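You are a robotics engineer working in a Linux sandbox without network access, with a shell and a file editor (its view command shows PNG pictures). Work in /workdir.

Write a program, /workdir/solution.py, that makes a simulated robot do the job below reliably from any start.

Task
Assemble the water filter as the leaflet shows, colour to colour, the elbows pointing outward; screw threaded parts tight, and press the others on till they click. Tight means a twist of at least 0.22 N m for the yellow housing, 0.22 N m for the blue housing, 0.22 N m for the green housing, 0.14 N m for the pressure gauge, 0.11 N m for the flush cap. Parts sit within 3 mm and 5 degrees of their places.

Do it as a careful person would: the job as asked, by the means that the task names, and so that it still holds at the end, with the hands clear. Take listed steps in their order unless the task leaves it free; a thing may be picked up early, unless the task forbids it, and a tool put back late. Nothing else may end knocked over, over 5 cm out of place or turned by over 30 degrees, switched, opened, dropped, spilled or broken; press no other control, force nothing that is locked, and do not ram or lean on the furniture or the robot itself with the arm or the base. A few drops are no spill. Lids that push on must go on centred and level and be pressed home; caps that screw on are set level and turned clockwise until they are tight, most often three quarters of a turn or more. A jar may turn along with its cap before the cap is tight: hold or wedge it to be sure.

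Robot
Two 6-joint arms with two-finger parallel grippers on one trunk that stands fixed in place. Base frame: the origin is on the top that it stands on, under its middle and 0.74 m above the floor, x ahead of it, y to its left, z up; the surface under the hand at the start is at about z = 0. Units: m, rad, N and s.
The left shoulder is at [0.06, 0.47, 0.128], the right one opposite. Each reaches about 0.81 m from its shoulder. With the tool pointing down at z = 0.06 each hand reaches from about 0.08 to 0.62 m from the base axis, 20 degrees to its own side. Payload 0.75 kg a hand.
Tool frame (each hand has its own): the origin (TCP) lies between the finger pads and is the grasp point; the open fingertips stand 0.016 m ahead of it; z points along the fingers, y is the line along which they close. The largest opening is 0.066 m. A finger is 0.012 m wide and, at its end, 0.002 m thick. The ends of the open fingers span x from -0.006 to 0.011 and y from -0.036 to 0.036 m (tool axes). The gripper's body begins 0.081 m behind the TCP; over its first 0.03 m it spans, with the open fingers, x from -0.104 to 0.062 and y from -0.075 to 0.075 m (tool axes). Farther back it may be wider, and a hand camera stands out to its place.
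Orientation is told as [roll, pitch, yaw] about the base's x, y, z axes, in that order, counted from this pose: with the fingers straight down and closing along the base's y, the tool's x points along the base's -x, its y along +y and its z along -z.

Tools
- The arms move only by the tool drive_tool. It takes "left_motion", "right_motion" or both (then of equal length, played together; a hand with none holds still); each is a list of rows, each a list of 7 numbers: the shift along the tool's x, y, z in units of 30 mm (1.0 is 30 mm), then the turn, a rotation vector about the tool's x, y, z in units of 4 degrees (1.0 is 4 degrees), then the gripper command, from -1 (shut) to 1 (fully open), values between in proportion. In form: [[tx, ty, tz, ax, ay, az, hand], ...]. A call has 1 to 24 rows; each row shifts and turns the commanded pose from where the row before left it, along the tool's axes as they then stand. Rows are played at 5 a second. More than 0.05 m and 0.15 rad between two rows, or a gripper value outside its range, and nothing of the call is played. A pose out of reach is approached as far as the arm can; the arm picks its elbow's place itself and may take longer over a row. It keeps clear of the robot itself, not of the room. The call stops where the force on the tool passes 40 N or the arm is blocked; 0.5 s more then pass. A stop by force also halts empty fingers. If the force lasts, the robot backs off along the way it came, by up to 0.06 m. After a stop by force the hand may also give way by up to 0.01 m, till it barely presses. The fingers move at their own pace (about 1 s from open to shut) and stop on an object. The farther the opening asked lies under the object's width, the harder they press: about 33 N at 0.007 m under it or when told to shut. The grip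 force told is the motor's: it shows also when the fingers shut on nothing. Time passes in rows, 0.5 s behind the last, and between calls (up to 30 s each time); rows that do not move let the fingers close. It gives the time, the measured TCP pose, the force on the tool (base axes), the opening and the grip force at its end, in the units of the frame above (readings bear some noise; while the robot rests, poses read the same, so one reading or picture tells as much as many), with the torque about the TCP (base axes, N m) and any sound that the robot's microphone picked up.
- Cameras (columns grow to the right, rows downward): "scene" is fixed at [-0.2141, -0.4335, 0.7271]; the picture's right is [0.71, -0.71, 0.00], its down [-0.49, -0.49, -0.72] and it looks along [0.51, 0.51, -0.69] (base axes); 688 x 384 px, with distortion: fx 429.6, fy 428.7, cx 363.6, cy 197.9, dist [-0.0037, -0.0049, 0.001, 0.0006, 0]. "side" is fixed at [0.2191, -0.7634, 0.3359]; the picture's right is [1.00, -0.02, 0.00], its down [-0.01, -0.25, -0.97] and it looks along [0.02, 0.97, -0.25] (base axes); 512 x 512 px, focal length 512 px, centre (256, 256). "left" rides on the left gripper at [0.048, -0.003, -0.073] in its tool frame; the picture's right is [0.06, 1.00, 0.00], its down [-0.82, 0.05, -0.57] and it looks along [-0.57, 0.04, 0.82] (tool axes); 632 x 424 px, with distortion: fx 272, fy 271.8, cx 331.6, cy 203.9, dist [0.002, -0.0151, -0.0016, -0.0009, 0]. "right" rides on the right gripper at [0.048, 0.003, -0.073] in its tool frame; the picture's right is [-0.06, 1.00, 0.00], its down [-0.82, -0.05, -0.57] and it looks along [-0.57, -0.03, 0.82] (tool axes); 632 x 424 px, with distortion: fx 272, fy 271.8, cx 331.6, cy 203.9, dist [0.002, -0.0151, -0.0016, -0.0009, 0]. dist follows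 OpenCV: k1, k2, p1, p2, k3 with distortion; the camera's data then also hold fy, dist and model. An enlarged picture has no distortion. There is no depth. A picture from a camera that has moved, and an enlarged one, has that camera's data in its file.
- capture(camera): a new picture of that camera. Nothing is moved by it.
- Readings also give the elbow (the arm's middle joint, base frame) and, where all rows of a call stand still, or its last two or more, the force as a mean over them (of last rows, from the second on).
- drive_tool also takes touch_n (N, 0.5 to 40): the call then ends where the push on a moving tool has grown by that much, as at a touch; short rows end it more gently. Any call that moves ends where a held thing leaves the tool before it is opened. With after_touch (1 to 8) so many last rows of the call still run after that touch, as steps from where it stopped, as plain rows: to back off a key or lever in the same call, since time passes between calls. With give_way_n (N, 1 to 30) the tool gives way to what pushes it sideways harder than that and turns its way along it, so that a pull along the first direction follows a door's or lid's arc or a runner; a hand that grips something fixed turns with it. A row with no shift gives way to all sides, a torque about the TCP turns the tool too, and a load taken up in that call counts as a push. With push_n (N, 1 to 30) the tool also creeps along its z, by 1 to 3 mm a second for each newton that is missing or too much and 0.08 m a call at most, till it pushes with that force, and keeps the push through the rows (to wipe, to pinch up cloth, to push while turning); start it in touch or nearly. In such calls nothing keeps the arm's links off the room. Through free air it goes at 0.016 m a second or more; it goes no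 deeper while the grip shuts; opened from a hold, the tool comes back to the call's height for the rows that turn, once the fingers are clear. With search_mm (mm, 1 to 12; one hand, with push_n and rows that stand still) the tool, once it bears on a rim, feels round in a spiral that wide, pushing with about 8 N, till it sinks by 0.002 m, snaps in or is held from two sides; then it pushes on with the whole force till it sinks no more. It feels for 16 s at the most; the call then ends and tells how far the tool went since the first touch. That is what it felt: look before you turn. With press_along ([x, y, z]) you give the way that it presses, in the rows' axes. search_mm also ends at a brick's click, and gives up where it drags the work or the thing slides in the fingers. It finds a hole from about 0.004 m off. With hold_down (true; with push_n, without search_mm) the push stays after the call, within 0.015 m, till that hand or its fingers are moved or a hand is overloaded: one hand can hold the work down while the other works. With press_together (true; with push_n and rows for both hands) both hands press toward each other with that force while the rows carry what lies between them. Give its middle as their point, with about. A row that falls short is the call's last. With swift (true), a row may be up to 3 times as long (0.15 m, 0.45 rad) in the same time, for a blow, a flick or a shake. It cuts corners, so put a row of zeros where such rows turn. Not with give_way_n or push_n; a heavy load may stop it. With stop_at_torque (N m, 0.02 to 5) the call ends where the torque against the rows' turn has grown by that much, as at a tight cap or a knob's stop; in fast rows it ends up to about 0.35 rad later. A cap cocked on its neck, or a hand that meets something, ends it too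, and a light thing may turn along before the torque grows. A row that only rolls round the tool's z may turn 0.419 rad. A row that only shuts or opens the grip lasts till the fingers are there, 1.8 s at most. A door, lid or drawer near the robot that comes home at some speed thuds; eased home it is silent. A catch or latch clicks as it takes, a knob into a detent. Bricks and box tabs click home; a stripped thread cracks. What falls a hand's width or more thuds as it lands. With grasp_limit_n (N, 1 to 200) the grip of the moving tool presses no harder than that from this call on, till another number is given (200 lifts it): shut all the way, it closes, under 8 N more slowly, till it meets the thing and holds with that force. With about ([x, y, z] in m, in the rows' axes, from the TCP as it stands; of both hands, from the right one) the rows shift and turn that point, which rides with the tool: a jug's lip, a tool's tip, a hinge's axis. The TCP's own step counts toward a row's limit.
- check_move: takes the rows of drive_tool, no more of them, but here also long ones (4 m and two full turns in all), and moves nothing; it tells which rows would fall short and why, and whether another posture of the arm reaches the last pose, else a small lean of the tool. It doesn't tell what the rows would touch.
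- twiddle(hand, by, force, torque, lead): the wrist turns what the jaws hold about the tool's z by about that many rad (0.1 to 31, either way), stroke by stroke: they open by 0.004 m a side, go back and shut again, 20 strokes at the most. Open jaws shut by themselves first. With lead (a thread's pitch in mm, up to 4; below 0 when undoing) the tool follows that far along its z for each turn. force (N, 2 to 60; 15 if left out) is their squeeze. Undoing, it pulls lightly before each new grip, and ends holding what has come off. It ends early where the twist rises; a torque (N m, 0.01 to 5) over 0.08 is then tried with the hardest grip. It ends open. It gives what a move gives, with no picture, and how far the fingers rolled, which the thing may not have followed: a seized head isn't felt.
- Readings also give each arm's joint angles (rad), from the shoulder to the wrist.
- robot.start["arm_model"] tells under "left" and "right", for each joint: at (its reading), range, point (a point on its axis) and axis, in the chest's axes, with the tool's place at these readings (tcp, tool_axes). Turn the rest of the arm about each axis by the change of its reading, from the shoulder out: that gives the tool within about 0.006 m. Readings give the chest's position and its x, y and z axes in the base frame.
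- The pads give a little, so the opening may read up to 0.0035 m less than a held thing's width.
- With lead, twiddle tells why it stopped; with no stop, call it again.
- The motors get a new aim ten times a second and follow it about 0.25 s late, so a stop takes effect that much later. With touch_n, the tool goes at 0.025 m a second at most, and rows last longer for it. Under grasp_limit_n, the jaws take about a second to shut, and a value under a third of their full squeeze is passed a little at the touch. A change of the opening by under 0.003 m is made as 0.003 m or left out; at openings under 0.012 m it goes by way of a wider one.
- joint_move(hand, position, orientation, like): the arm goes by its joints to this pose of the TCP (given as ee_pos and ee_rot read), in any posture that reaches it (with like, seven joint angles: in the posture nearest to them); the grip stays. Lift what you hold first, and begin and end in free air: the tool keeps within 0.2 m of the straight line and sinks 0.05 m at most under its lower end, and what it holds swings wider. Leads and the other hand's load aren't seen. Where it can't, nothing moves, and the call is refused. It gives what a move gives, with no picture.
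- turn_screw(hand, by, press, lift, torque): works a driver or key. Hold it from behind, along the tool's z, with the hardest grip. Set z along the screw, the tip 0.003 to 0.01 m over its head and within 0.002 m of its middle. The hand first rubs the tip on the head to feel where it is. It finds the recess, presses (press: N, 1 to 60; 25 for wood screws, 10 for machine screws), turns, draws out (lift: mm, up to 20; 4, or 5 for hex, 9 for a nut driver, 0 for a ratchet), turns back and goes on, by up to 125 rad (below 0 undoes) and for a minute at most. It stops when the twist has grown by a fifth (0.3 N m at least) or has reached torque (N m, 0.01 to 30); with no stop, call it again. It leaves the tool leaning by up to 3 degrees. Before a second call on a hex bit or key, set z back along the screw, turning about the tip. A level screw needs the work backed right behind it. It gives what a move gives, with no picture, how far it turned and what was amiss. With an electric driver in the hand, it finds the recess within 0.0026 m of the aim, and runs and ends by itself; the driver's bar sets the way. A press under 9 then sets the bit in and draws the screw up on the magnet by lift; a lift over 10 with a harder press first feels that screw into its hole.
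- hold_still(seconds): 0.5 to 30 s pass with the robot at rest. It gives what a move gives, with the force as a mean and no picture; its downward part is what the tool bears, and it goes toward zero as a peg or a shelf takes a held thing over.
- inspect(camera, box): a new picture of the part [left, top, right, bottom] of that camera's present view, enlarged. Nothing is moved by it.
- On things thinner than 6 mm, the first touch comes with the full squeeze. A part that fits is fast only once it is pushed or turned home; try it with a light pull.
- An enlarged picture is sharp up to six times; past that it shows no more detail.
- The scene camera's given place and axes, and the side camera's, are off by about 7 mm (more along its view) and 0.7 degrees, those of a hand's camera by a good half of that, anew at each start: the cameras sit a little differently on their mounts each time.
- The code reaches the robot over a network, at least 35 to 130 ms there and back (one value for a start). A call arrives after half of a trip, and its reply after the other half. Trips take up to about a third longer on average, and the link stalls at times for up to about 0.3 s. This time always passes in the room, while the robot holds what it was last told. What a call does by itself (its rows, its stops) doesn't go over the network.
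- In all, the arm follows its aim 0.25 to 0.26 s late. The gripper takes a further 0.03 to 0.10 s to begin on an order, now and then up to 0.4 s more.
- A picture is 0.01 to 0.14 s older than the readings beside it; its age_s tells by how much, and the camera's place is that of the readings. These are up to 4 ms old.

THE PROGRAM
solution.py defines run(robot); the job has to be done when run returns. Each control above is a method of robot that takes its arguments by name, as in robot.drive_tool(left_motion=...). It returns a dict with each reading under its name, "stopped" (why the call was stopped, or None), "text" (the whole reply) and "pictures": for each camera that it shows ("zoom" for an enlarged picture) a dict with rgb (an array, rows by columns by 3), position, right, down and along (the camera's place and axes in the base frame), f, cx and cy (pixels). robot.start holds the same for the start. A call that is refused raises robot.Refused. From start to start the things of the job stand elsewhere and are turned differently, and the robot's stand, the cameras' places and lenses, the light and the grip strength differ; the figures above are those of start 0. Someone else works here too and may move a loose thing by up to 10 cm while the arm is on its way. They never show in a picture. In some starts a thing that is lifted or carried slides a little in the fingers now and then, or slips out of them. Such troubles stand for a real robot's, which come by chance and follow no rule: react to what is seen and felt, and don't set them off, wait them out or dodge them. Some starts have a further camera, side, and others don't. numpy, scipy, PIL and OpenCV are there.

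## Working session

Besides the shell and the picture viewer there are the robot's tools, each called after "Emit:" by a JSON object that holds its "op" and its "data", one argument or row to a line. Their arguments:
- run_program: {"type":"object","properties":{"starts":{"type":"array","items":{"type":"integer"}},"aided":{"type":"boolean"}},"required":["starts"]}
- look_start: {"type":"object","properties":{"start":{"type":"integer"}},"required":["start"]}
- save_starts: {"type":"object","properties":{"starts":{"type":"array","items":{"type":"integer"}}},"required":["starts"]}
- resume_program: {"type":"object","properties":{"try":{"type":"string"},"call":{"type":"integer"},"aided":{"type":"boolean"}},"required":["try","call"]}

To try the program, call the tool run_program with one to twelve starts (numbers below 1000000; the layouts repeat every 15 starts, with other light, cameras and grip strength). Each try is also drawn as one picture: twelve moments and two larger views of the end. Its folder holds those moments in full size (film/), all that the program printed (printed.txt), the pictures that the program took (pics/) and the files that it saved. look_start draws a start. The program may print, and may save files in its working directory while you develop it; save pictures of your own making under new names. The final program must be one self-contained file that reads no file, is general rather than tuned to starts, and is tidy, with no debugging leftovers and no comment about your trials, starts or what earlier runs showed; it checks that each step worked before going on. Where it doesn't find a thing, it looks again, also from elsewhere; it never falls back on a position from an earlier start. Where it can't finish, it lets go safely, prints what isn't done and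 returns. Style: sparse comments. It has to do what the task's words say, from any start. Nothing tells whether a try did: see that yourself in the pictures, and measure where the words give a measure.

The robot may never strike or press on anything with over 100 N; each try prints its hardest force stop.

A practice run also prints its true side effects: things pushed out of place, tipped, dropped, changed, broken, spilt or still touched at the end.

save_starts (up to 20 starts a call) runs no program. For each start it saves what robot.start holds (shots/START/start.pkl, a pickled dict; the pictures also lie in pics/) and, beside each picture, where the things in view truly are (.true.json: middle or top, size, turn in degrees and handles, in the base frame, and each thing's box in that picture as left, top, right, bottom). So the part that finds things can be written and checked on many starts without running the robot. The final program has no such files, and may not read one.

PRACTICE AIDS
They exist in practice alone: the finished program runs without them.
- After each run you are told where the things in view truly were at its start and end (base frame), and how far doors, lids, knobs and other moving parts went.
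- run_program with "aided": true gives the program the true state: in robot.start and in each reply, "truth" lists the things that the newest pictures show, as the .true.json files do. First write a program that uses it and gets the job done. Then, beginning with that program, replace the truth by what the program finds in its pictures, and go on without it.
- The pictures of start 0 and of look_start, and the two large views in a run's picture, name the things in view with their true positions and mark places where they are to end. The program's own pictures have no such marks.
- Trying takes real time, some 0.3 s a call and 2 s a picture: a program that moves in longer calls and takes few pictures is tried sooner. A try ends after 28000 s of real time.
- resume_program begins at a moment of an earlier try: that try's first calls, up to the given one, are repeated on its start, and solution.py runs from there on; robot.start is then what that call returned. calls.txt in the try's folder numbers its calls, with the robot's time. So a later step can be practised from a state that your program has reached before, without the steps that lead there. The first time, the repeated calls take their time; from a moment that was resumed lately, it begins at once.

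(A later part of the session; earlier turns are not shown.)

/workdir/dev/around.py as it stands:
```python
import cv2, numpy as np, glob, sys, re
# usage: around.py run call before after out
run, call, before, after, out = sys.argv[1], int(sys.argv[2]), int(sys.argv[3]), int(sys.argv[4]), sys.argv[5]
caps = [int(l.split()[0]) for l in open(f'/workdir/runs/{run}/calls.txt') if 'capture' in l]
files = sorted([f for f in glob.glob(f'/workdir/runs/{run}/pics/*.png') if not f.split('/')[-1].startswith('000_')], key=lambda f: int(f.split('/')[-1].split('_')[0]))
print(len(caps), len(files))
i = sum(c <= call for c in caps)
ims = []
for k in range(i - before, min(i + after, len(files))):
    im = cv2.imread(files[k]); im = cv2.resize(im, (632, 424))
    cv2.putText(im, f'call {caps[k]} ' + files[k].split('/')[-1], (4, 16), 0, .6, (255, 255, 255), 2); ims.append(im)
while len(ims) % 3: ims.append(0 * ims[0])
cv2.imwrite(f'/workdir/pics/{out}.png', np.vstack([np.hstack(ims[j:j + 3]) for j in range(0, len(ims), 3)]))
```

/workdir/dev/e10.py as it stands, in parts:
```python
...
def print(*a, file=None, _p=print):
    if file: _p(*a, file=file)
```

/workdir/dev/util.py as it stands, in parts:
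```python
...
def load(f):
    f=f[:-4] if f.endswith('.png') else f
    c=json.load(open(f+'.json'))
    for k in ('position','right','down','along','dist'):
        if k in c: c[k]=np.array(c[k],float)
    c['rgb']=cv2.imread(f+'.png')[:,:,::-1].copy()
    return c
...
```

View /workdir/pics/flush110.png

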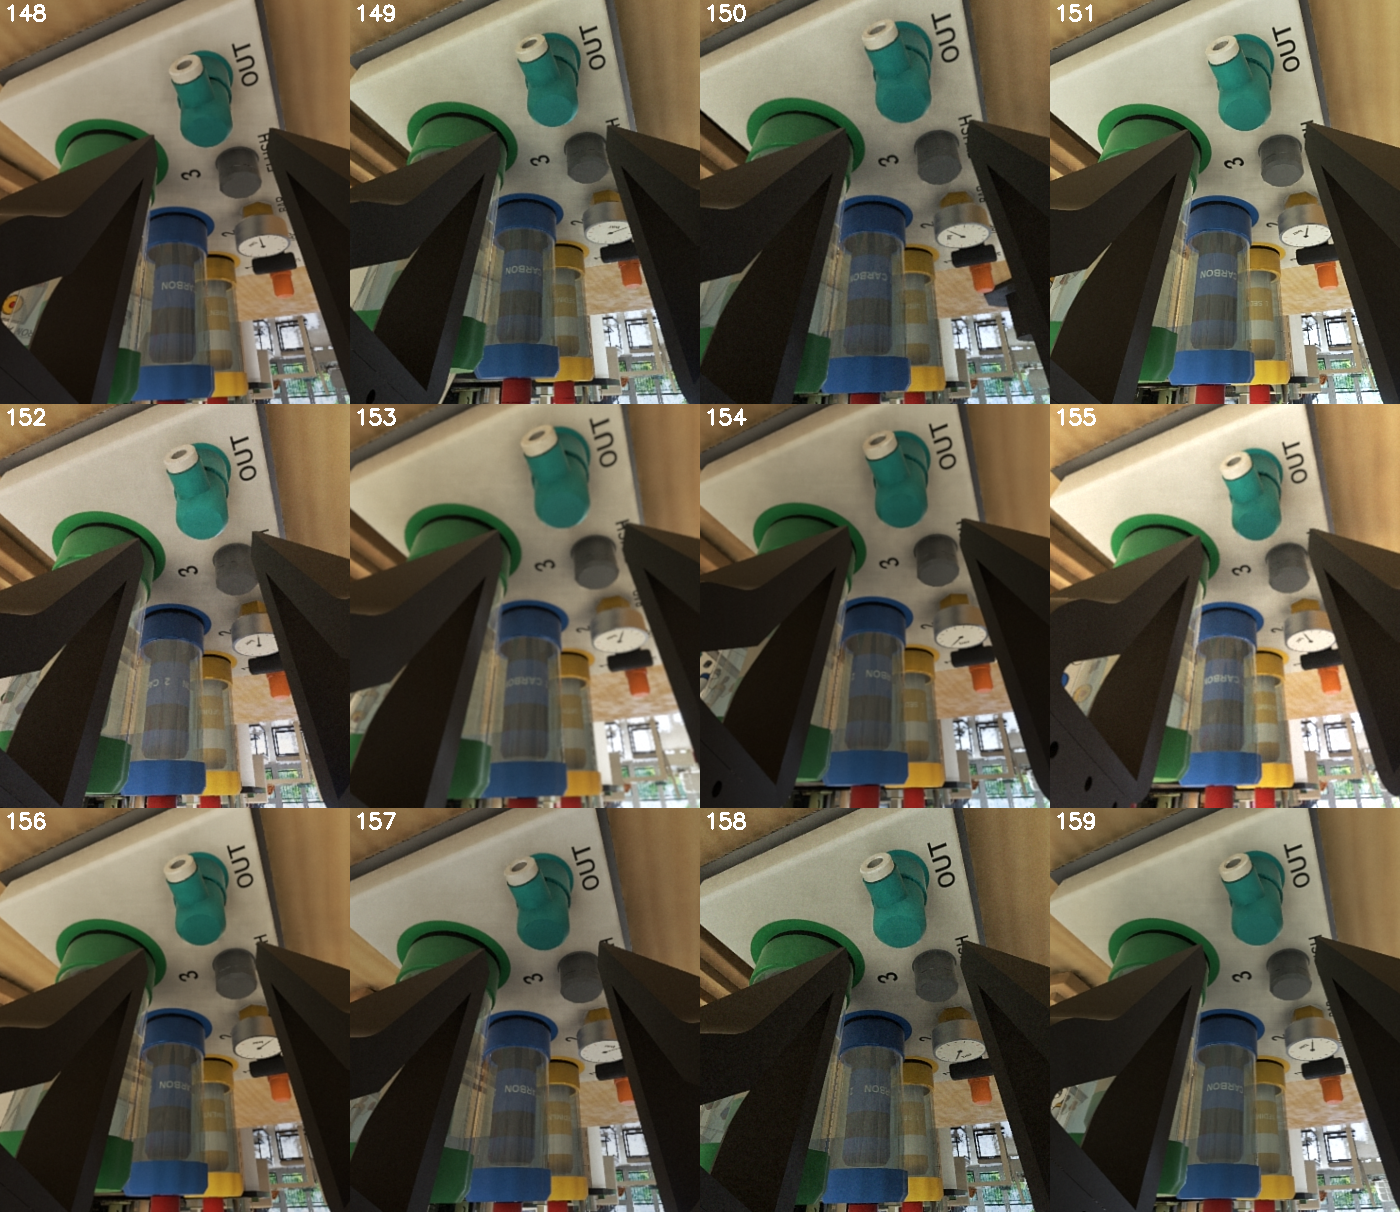

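```bash
cd /workdir; python3 dev/around.py 110_start154 277 1 2 t1; python3 dev/around.py 110_start156 233 1 2 t2
python3 - <<'E'
import cv2, numpy as np
cv2.imwrite('/workdir/pics/stops110.png', np.vstack([cv2.imread(f'/workdir/pics/t{i}.png') for i in (1,2)]))
E
sed -n 812,1100p runs/110_start155/calls.txt | awk '{printf "%s%s ", $1, substr($4,1,1)} NR%30==0 {print ""}'
python3 - <<'E'
import cv2, numpy as np, glob, json
run='110_start155'
caps=[int(l.split()[0]) for l in open(f'/workdir/runs/{run}/calls.txt') if 'capture' in l]
files=sorted([f for f in glob.glob(f'/workdir/runs/{run}/pics/*.png') if not f.split('/')[-1].startswith('000_')], key=lambda f:int(f.split('/')[-1].split('_')[0]))
ims=[]
for c,f in zip(caps,files):
    z=json.load(open(f.replace('.png','.json')))['position'][2]
    if 812<c<1100 and z<0.27:
        im=cv2.resize(cv2.imread(f)[0:400,130:530],(300,300)); cv2.putText(im,str(c),(4,18),0,.6,(255,255,255),2); ims.append(im)
print(len(ims)); ims=ims[:30]
while len(ims)%6: ims.append(0*ims[0])
cv2.imwrite('/workdir/pics/tap155.png',np.vstack([np.hstack(ims[j:j+6]) for j in range(0,len(ims),6)]))
E
```

```text
220 220
215 215
812d 813d 814d 815d 816d 817d 818d 819d 820d 821c 822d 823d 824c 825d 826c 827d 828d 829d 830d 831d 832c 833d 834d 835c 836d 837c 838d 839d 840d 841d 
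842d 843d 844c 845d 846c 847d 848c 849d 850d 851c 852d 853d 854d 855d 856d 857j 858j 859d 860d 861d 862d 863d 864d 865c 866d 867c 868d 869c 870d 871c 
872d 873c 874d 875c 876d 877c 878d 879c 880d 881c 882d 883d 884c 885d 886c 887d 888d 889c 890d 891c 892d 893c 894d 895c 896d 897c 898d 899c 900d 901c 
902d 903c 904d 905c 906d 907c 908d 909c 910d 911d 912d 913c 914d 915c 916d 917d 918d 919c 920d 921c 922d 923c 924d 925d 926d 927d 928d 929d 930d 931c 
932d 933d 934d 935d 936d 937d 938d 939d 940c 941d 942d 943d 944d 945d 946d 947c 948d 949c 950d 951c 952d 953c 954d 955c 956d 957c 958d 959c 960d 961c 
962d 963c 964d 965c 966d 967c 968d 969d 970d 971c 972d 973c 974d 975d 976c 977d 978d 979c 980d 981c 982d 983c 984d 985c 986d 987c 988d 989c 990d 991d 
992c 993d 994c 995d 996d 997c 998d 999c 1000d 1001d 1002c 1003d 1004d 1005d 1006c 1007d 1008c 1009d 1010d 1011d 1012d 1013d 1014d 1015d 1016d 1017c 1018d 1019d 1020d 1021d 
1022d 1023d 1024c 1025d 1026c 1027d 1028c 1029d 1030d 1031c 1032d 1033d 1034d 1035d 1036d 1037c 1038d 1039c 1040d 1041c 1042d 1043d 1044c 1045d 1046d 1047c 1048d 1049c 1050d 1051c 
1052d 1053c 1054d 1055c 1056d 1057d 1058c 1059d 1060c 1061d 1062d 1063c 1064d 1065c 1066d 1067c 1068d 1069c 1070d 1071d 1072c 1073d 1074c 1075d 1076c 1077d 1078c 1079d 1080c 1081d 
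1082c 1083d 1084c 1085d 1086d 1087d 1088c 1089d 1090c 1091d 1092d 1093c 1094d 1095d 1096c 1097d 1098c 1099d 1100d 32
```

View /workdir/pics/stops110.png

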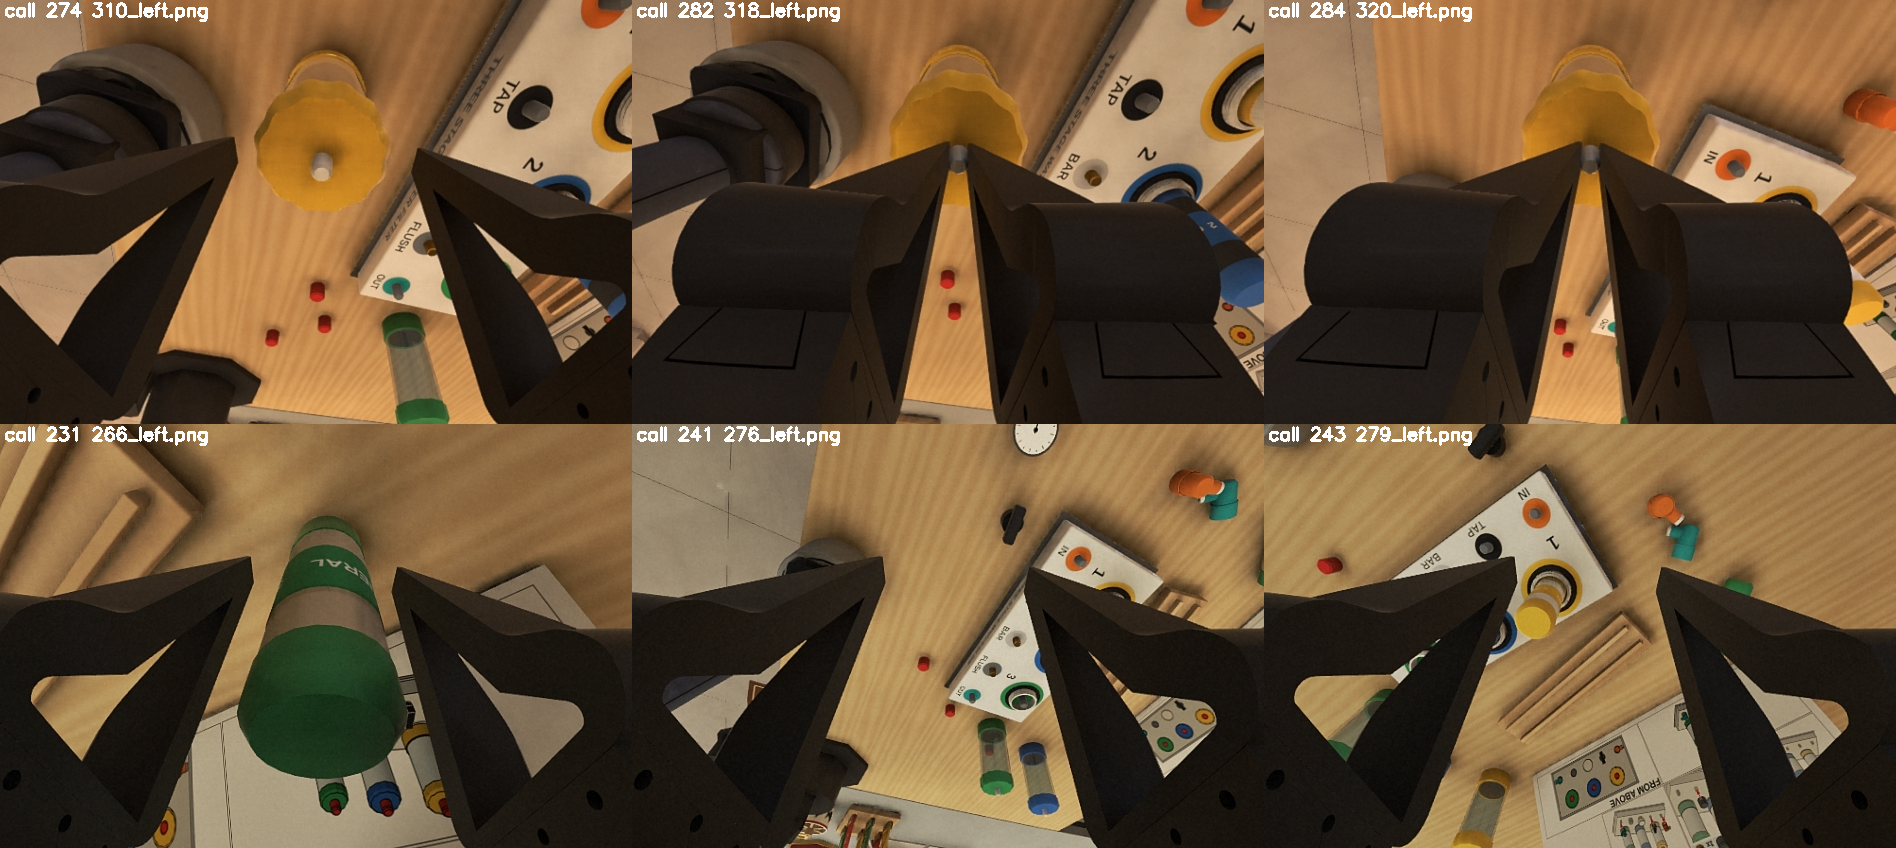

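View /workdir/pics/tap155.png

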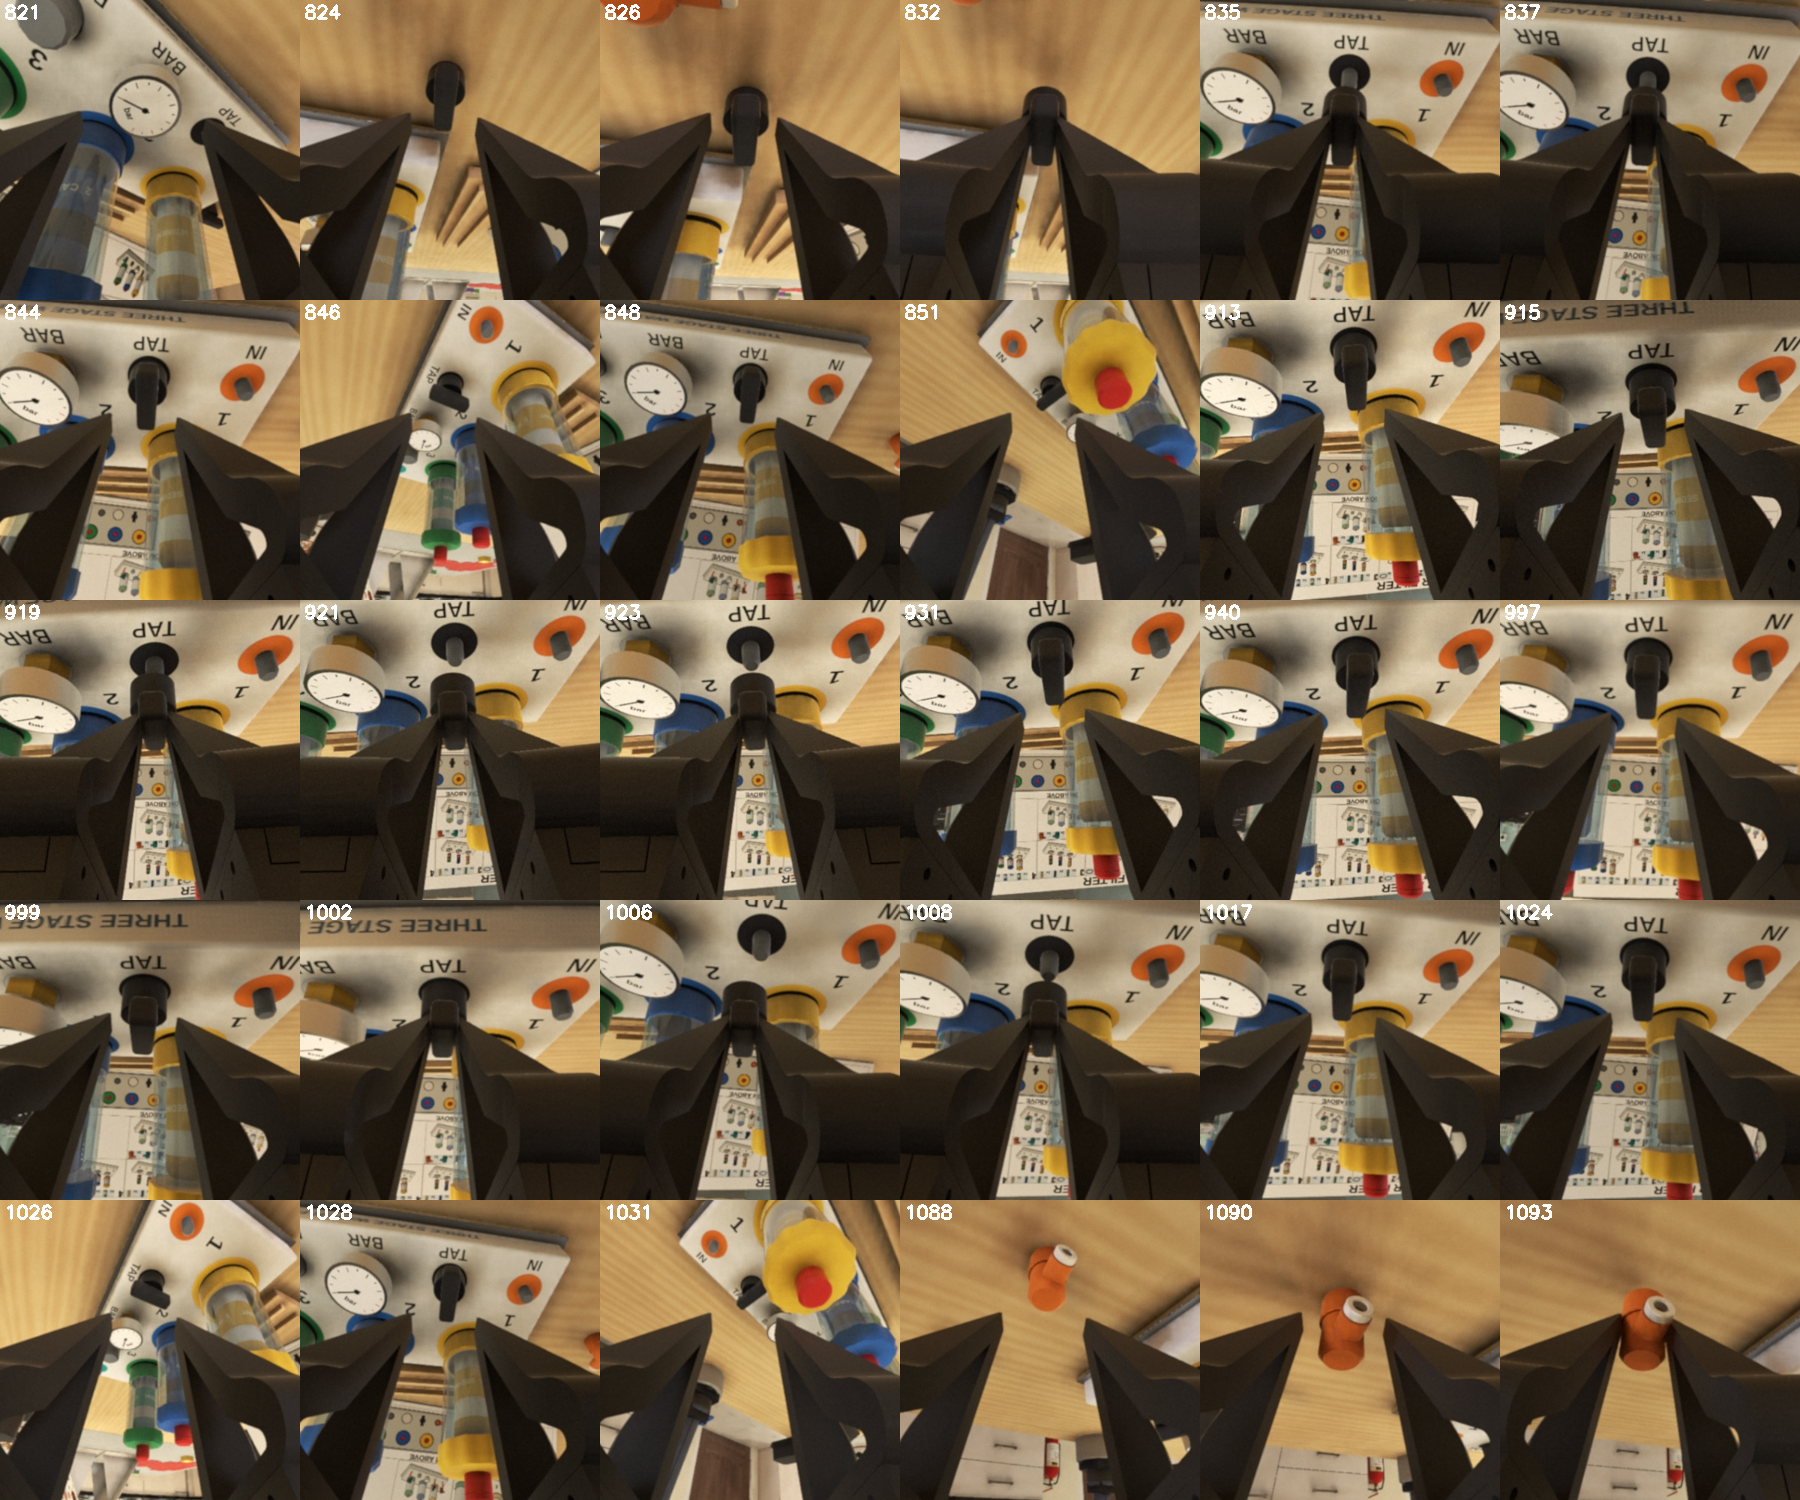

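```bash
cd /workdir; python3 - <<'E'
import cv2, numpy as np, glob
fs=sorted(glob.glob('runs/110_start156/film/*.png')); print([f.split('/')[-1] for f in fs])
ims=[]
for f in fs[:6]:
    im=cv2.imread(f); h,w=im.shape[:2]; im=cv2.resize(im[int(.2*h):int(.7*h),int(.22*w):int(.62*w)],(600,420)); cv2.putText(im,f.split('/')[-1],(4,20),0,.7,(255,255,255),2); ims.append(im)
cv2.imwrite('pics/e156.png',np.vstack([np.hstack(ims[:3]),np.hstack(ims[3:])]))
E
sed -n 231,235p runs/110_start156/calls.txt; head -545 runs/110_start159/calls.txt | awk '{print $4}' | sort | uniq -c; grep -n "#" solution.py; grep -n "^import\|^from\|print(\|open(\|pickle\|truth\|imwrite" solution.py; python3 -m pyflakes solution.py 2>/dev/null; md5sum solution.py
```

```text
['00_0s.png', '01_46s.png', '02_97s.png', '03_167s.png', '04_264s.png', '05_426s.png', '06_709s.png', '07_880s.png', '08_1091s.png', '09_1348s.png', '10_1661s.png', '11_1941s.png']
231 329.3 s capture
232 330.9 s drive_tool
233 333.3 s drive_tool
234 334.1 s joint_move
235 334.9 s joint_move
     86 capture
    250 check_move
    206 drive_tool
      3 joint_move
218:            # Such a stop also resets the commanded pose of the other arm.
237:            # With the wrist at its stop, an all but straight elbow can only fold the right way.
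345:# Colours relative to the manifold's white.
350:# What gloss or shade may make of a colour.
513:                # Blur and glare shift all edges outward or inward alike, which says nothing of the distance.
1533:        # A seat of the same colour can pass for the part's foot, so a long slide needs clearer proof.
2:import cv2
3:import numpy as np
4:from scipy.spatial import ConvexHull
5:from scipy.spatial.transform import Rotation
941:    def footprint(self, boxes, margin=0.0):
1155:        table = np.pad(~survey.footprint([*self.body(), self.deck()], 0.004)[12:-12, 12:-12], 12)
1159:            table &= ~survey.footprint([solid(self.leaflet, (0, -0.215, 0), (0.3, 0.215, 0))], 0.004)
1220:                cells &= ~survey.footprint(part.solids, 0.004)
1231:        free = ~survey.footprint([box for other in others for box in other.solids], 0.002)
1232:        free &= ~survey.footprint(self.body(), 0.003 + shape.radius)
1239:            taken = survey.footprint([box for box in built if box[0].p[2] > floor], 0.6 * shape.radius)
1240:            floors.append((floor, survey.footprint([(frame, half, radius)]) & ~taken))
1244:            floors.append((DECK + 0.012, survey.footprint(self.necks(0.012, 0, DECK))))
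1921:                    print(f'{seat.label}: {trouble}')
1932:                print(f'clearing the hands: {trouble}')
1934:        print('Not done: ' + ', '.join(left) if left else 'The filter is assembled.')
3e6a2119f116c23af101e1c0495a45f6  solution.py
```

View /workdir/pics/e156.png

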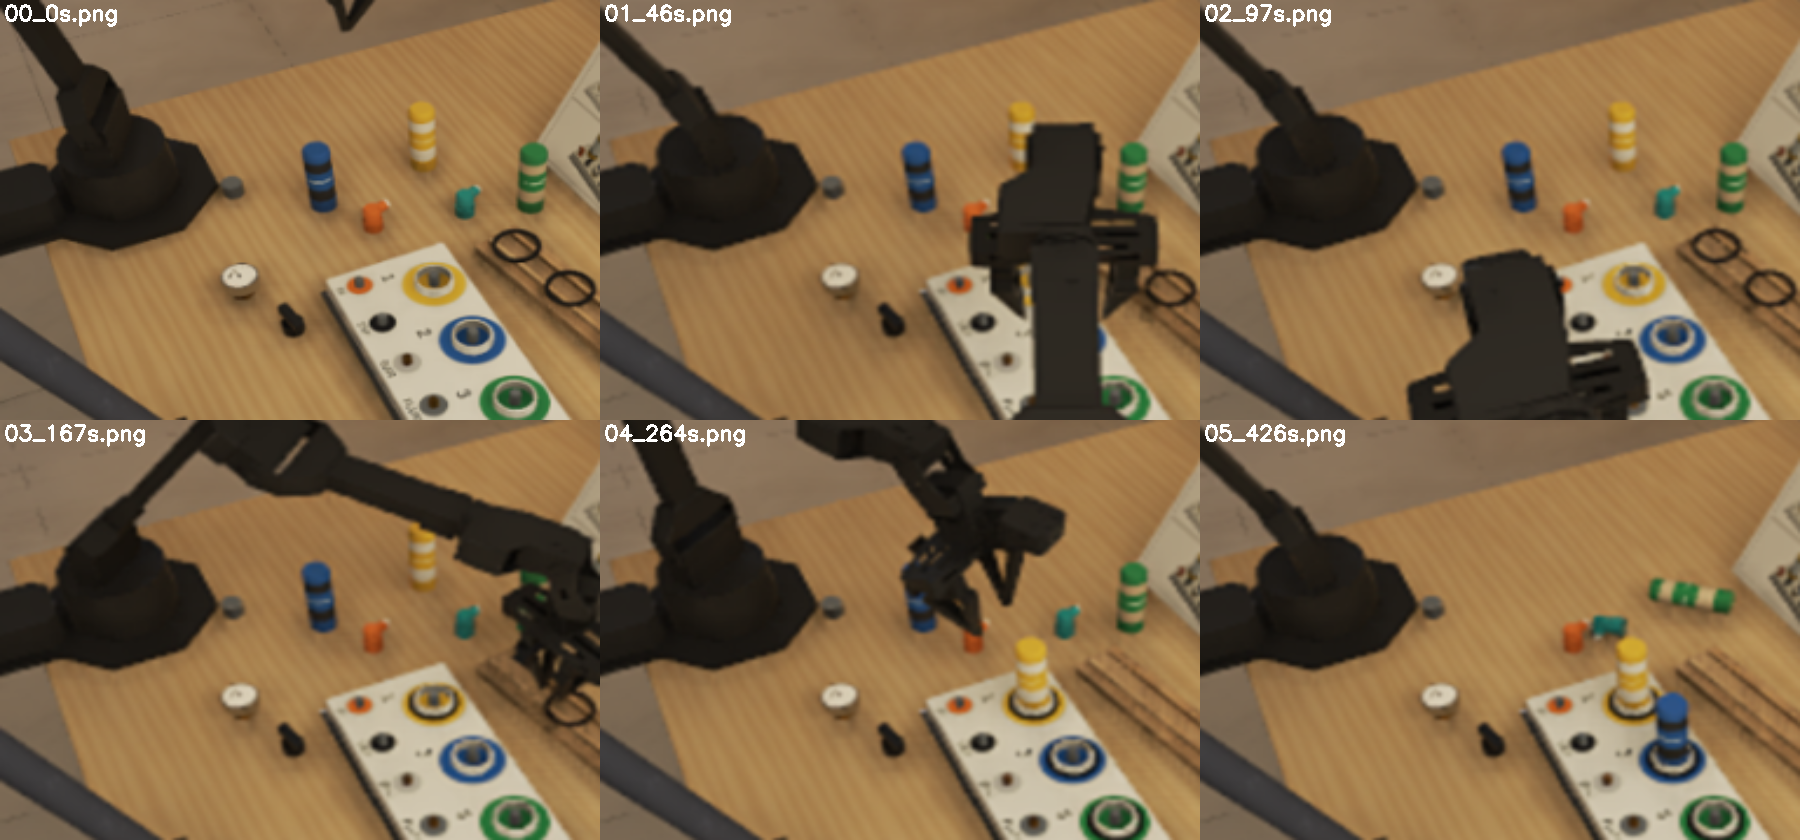

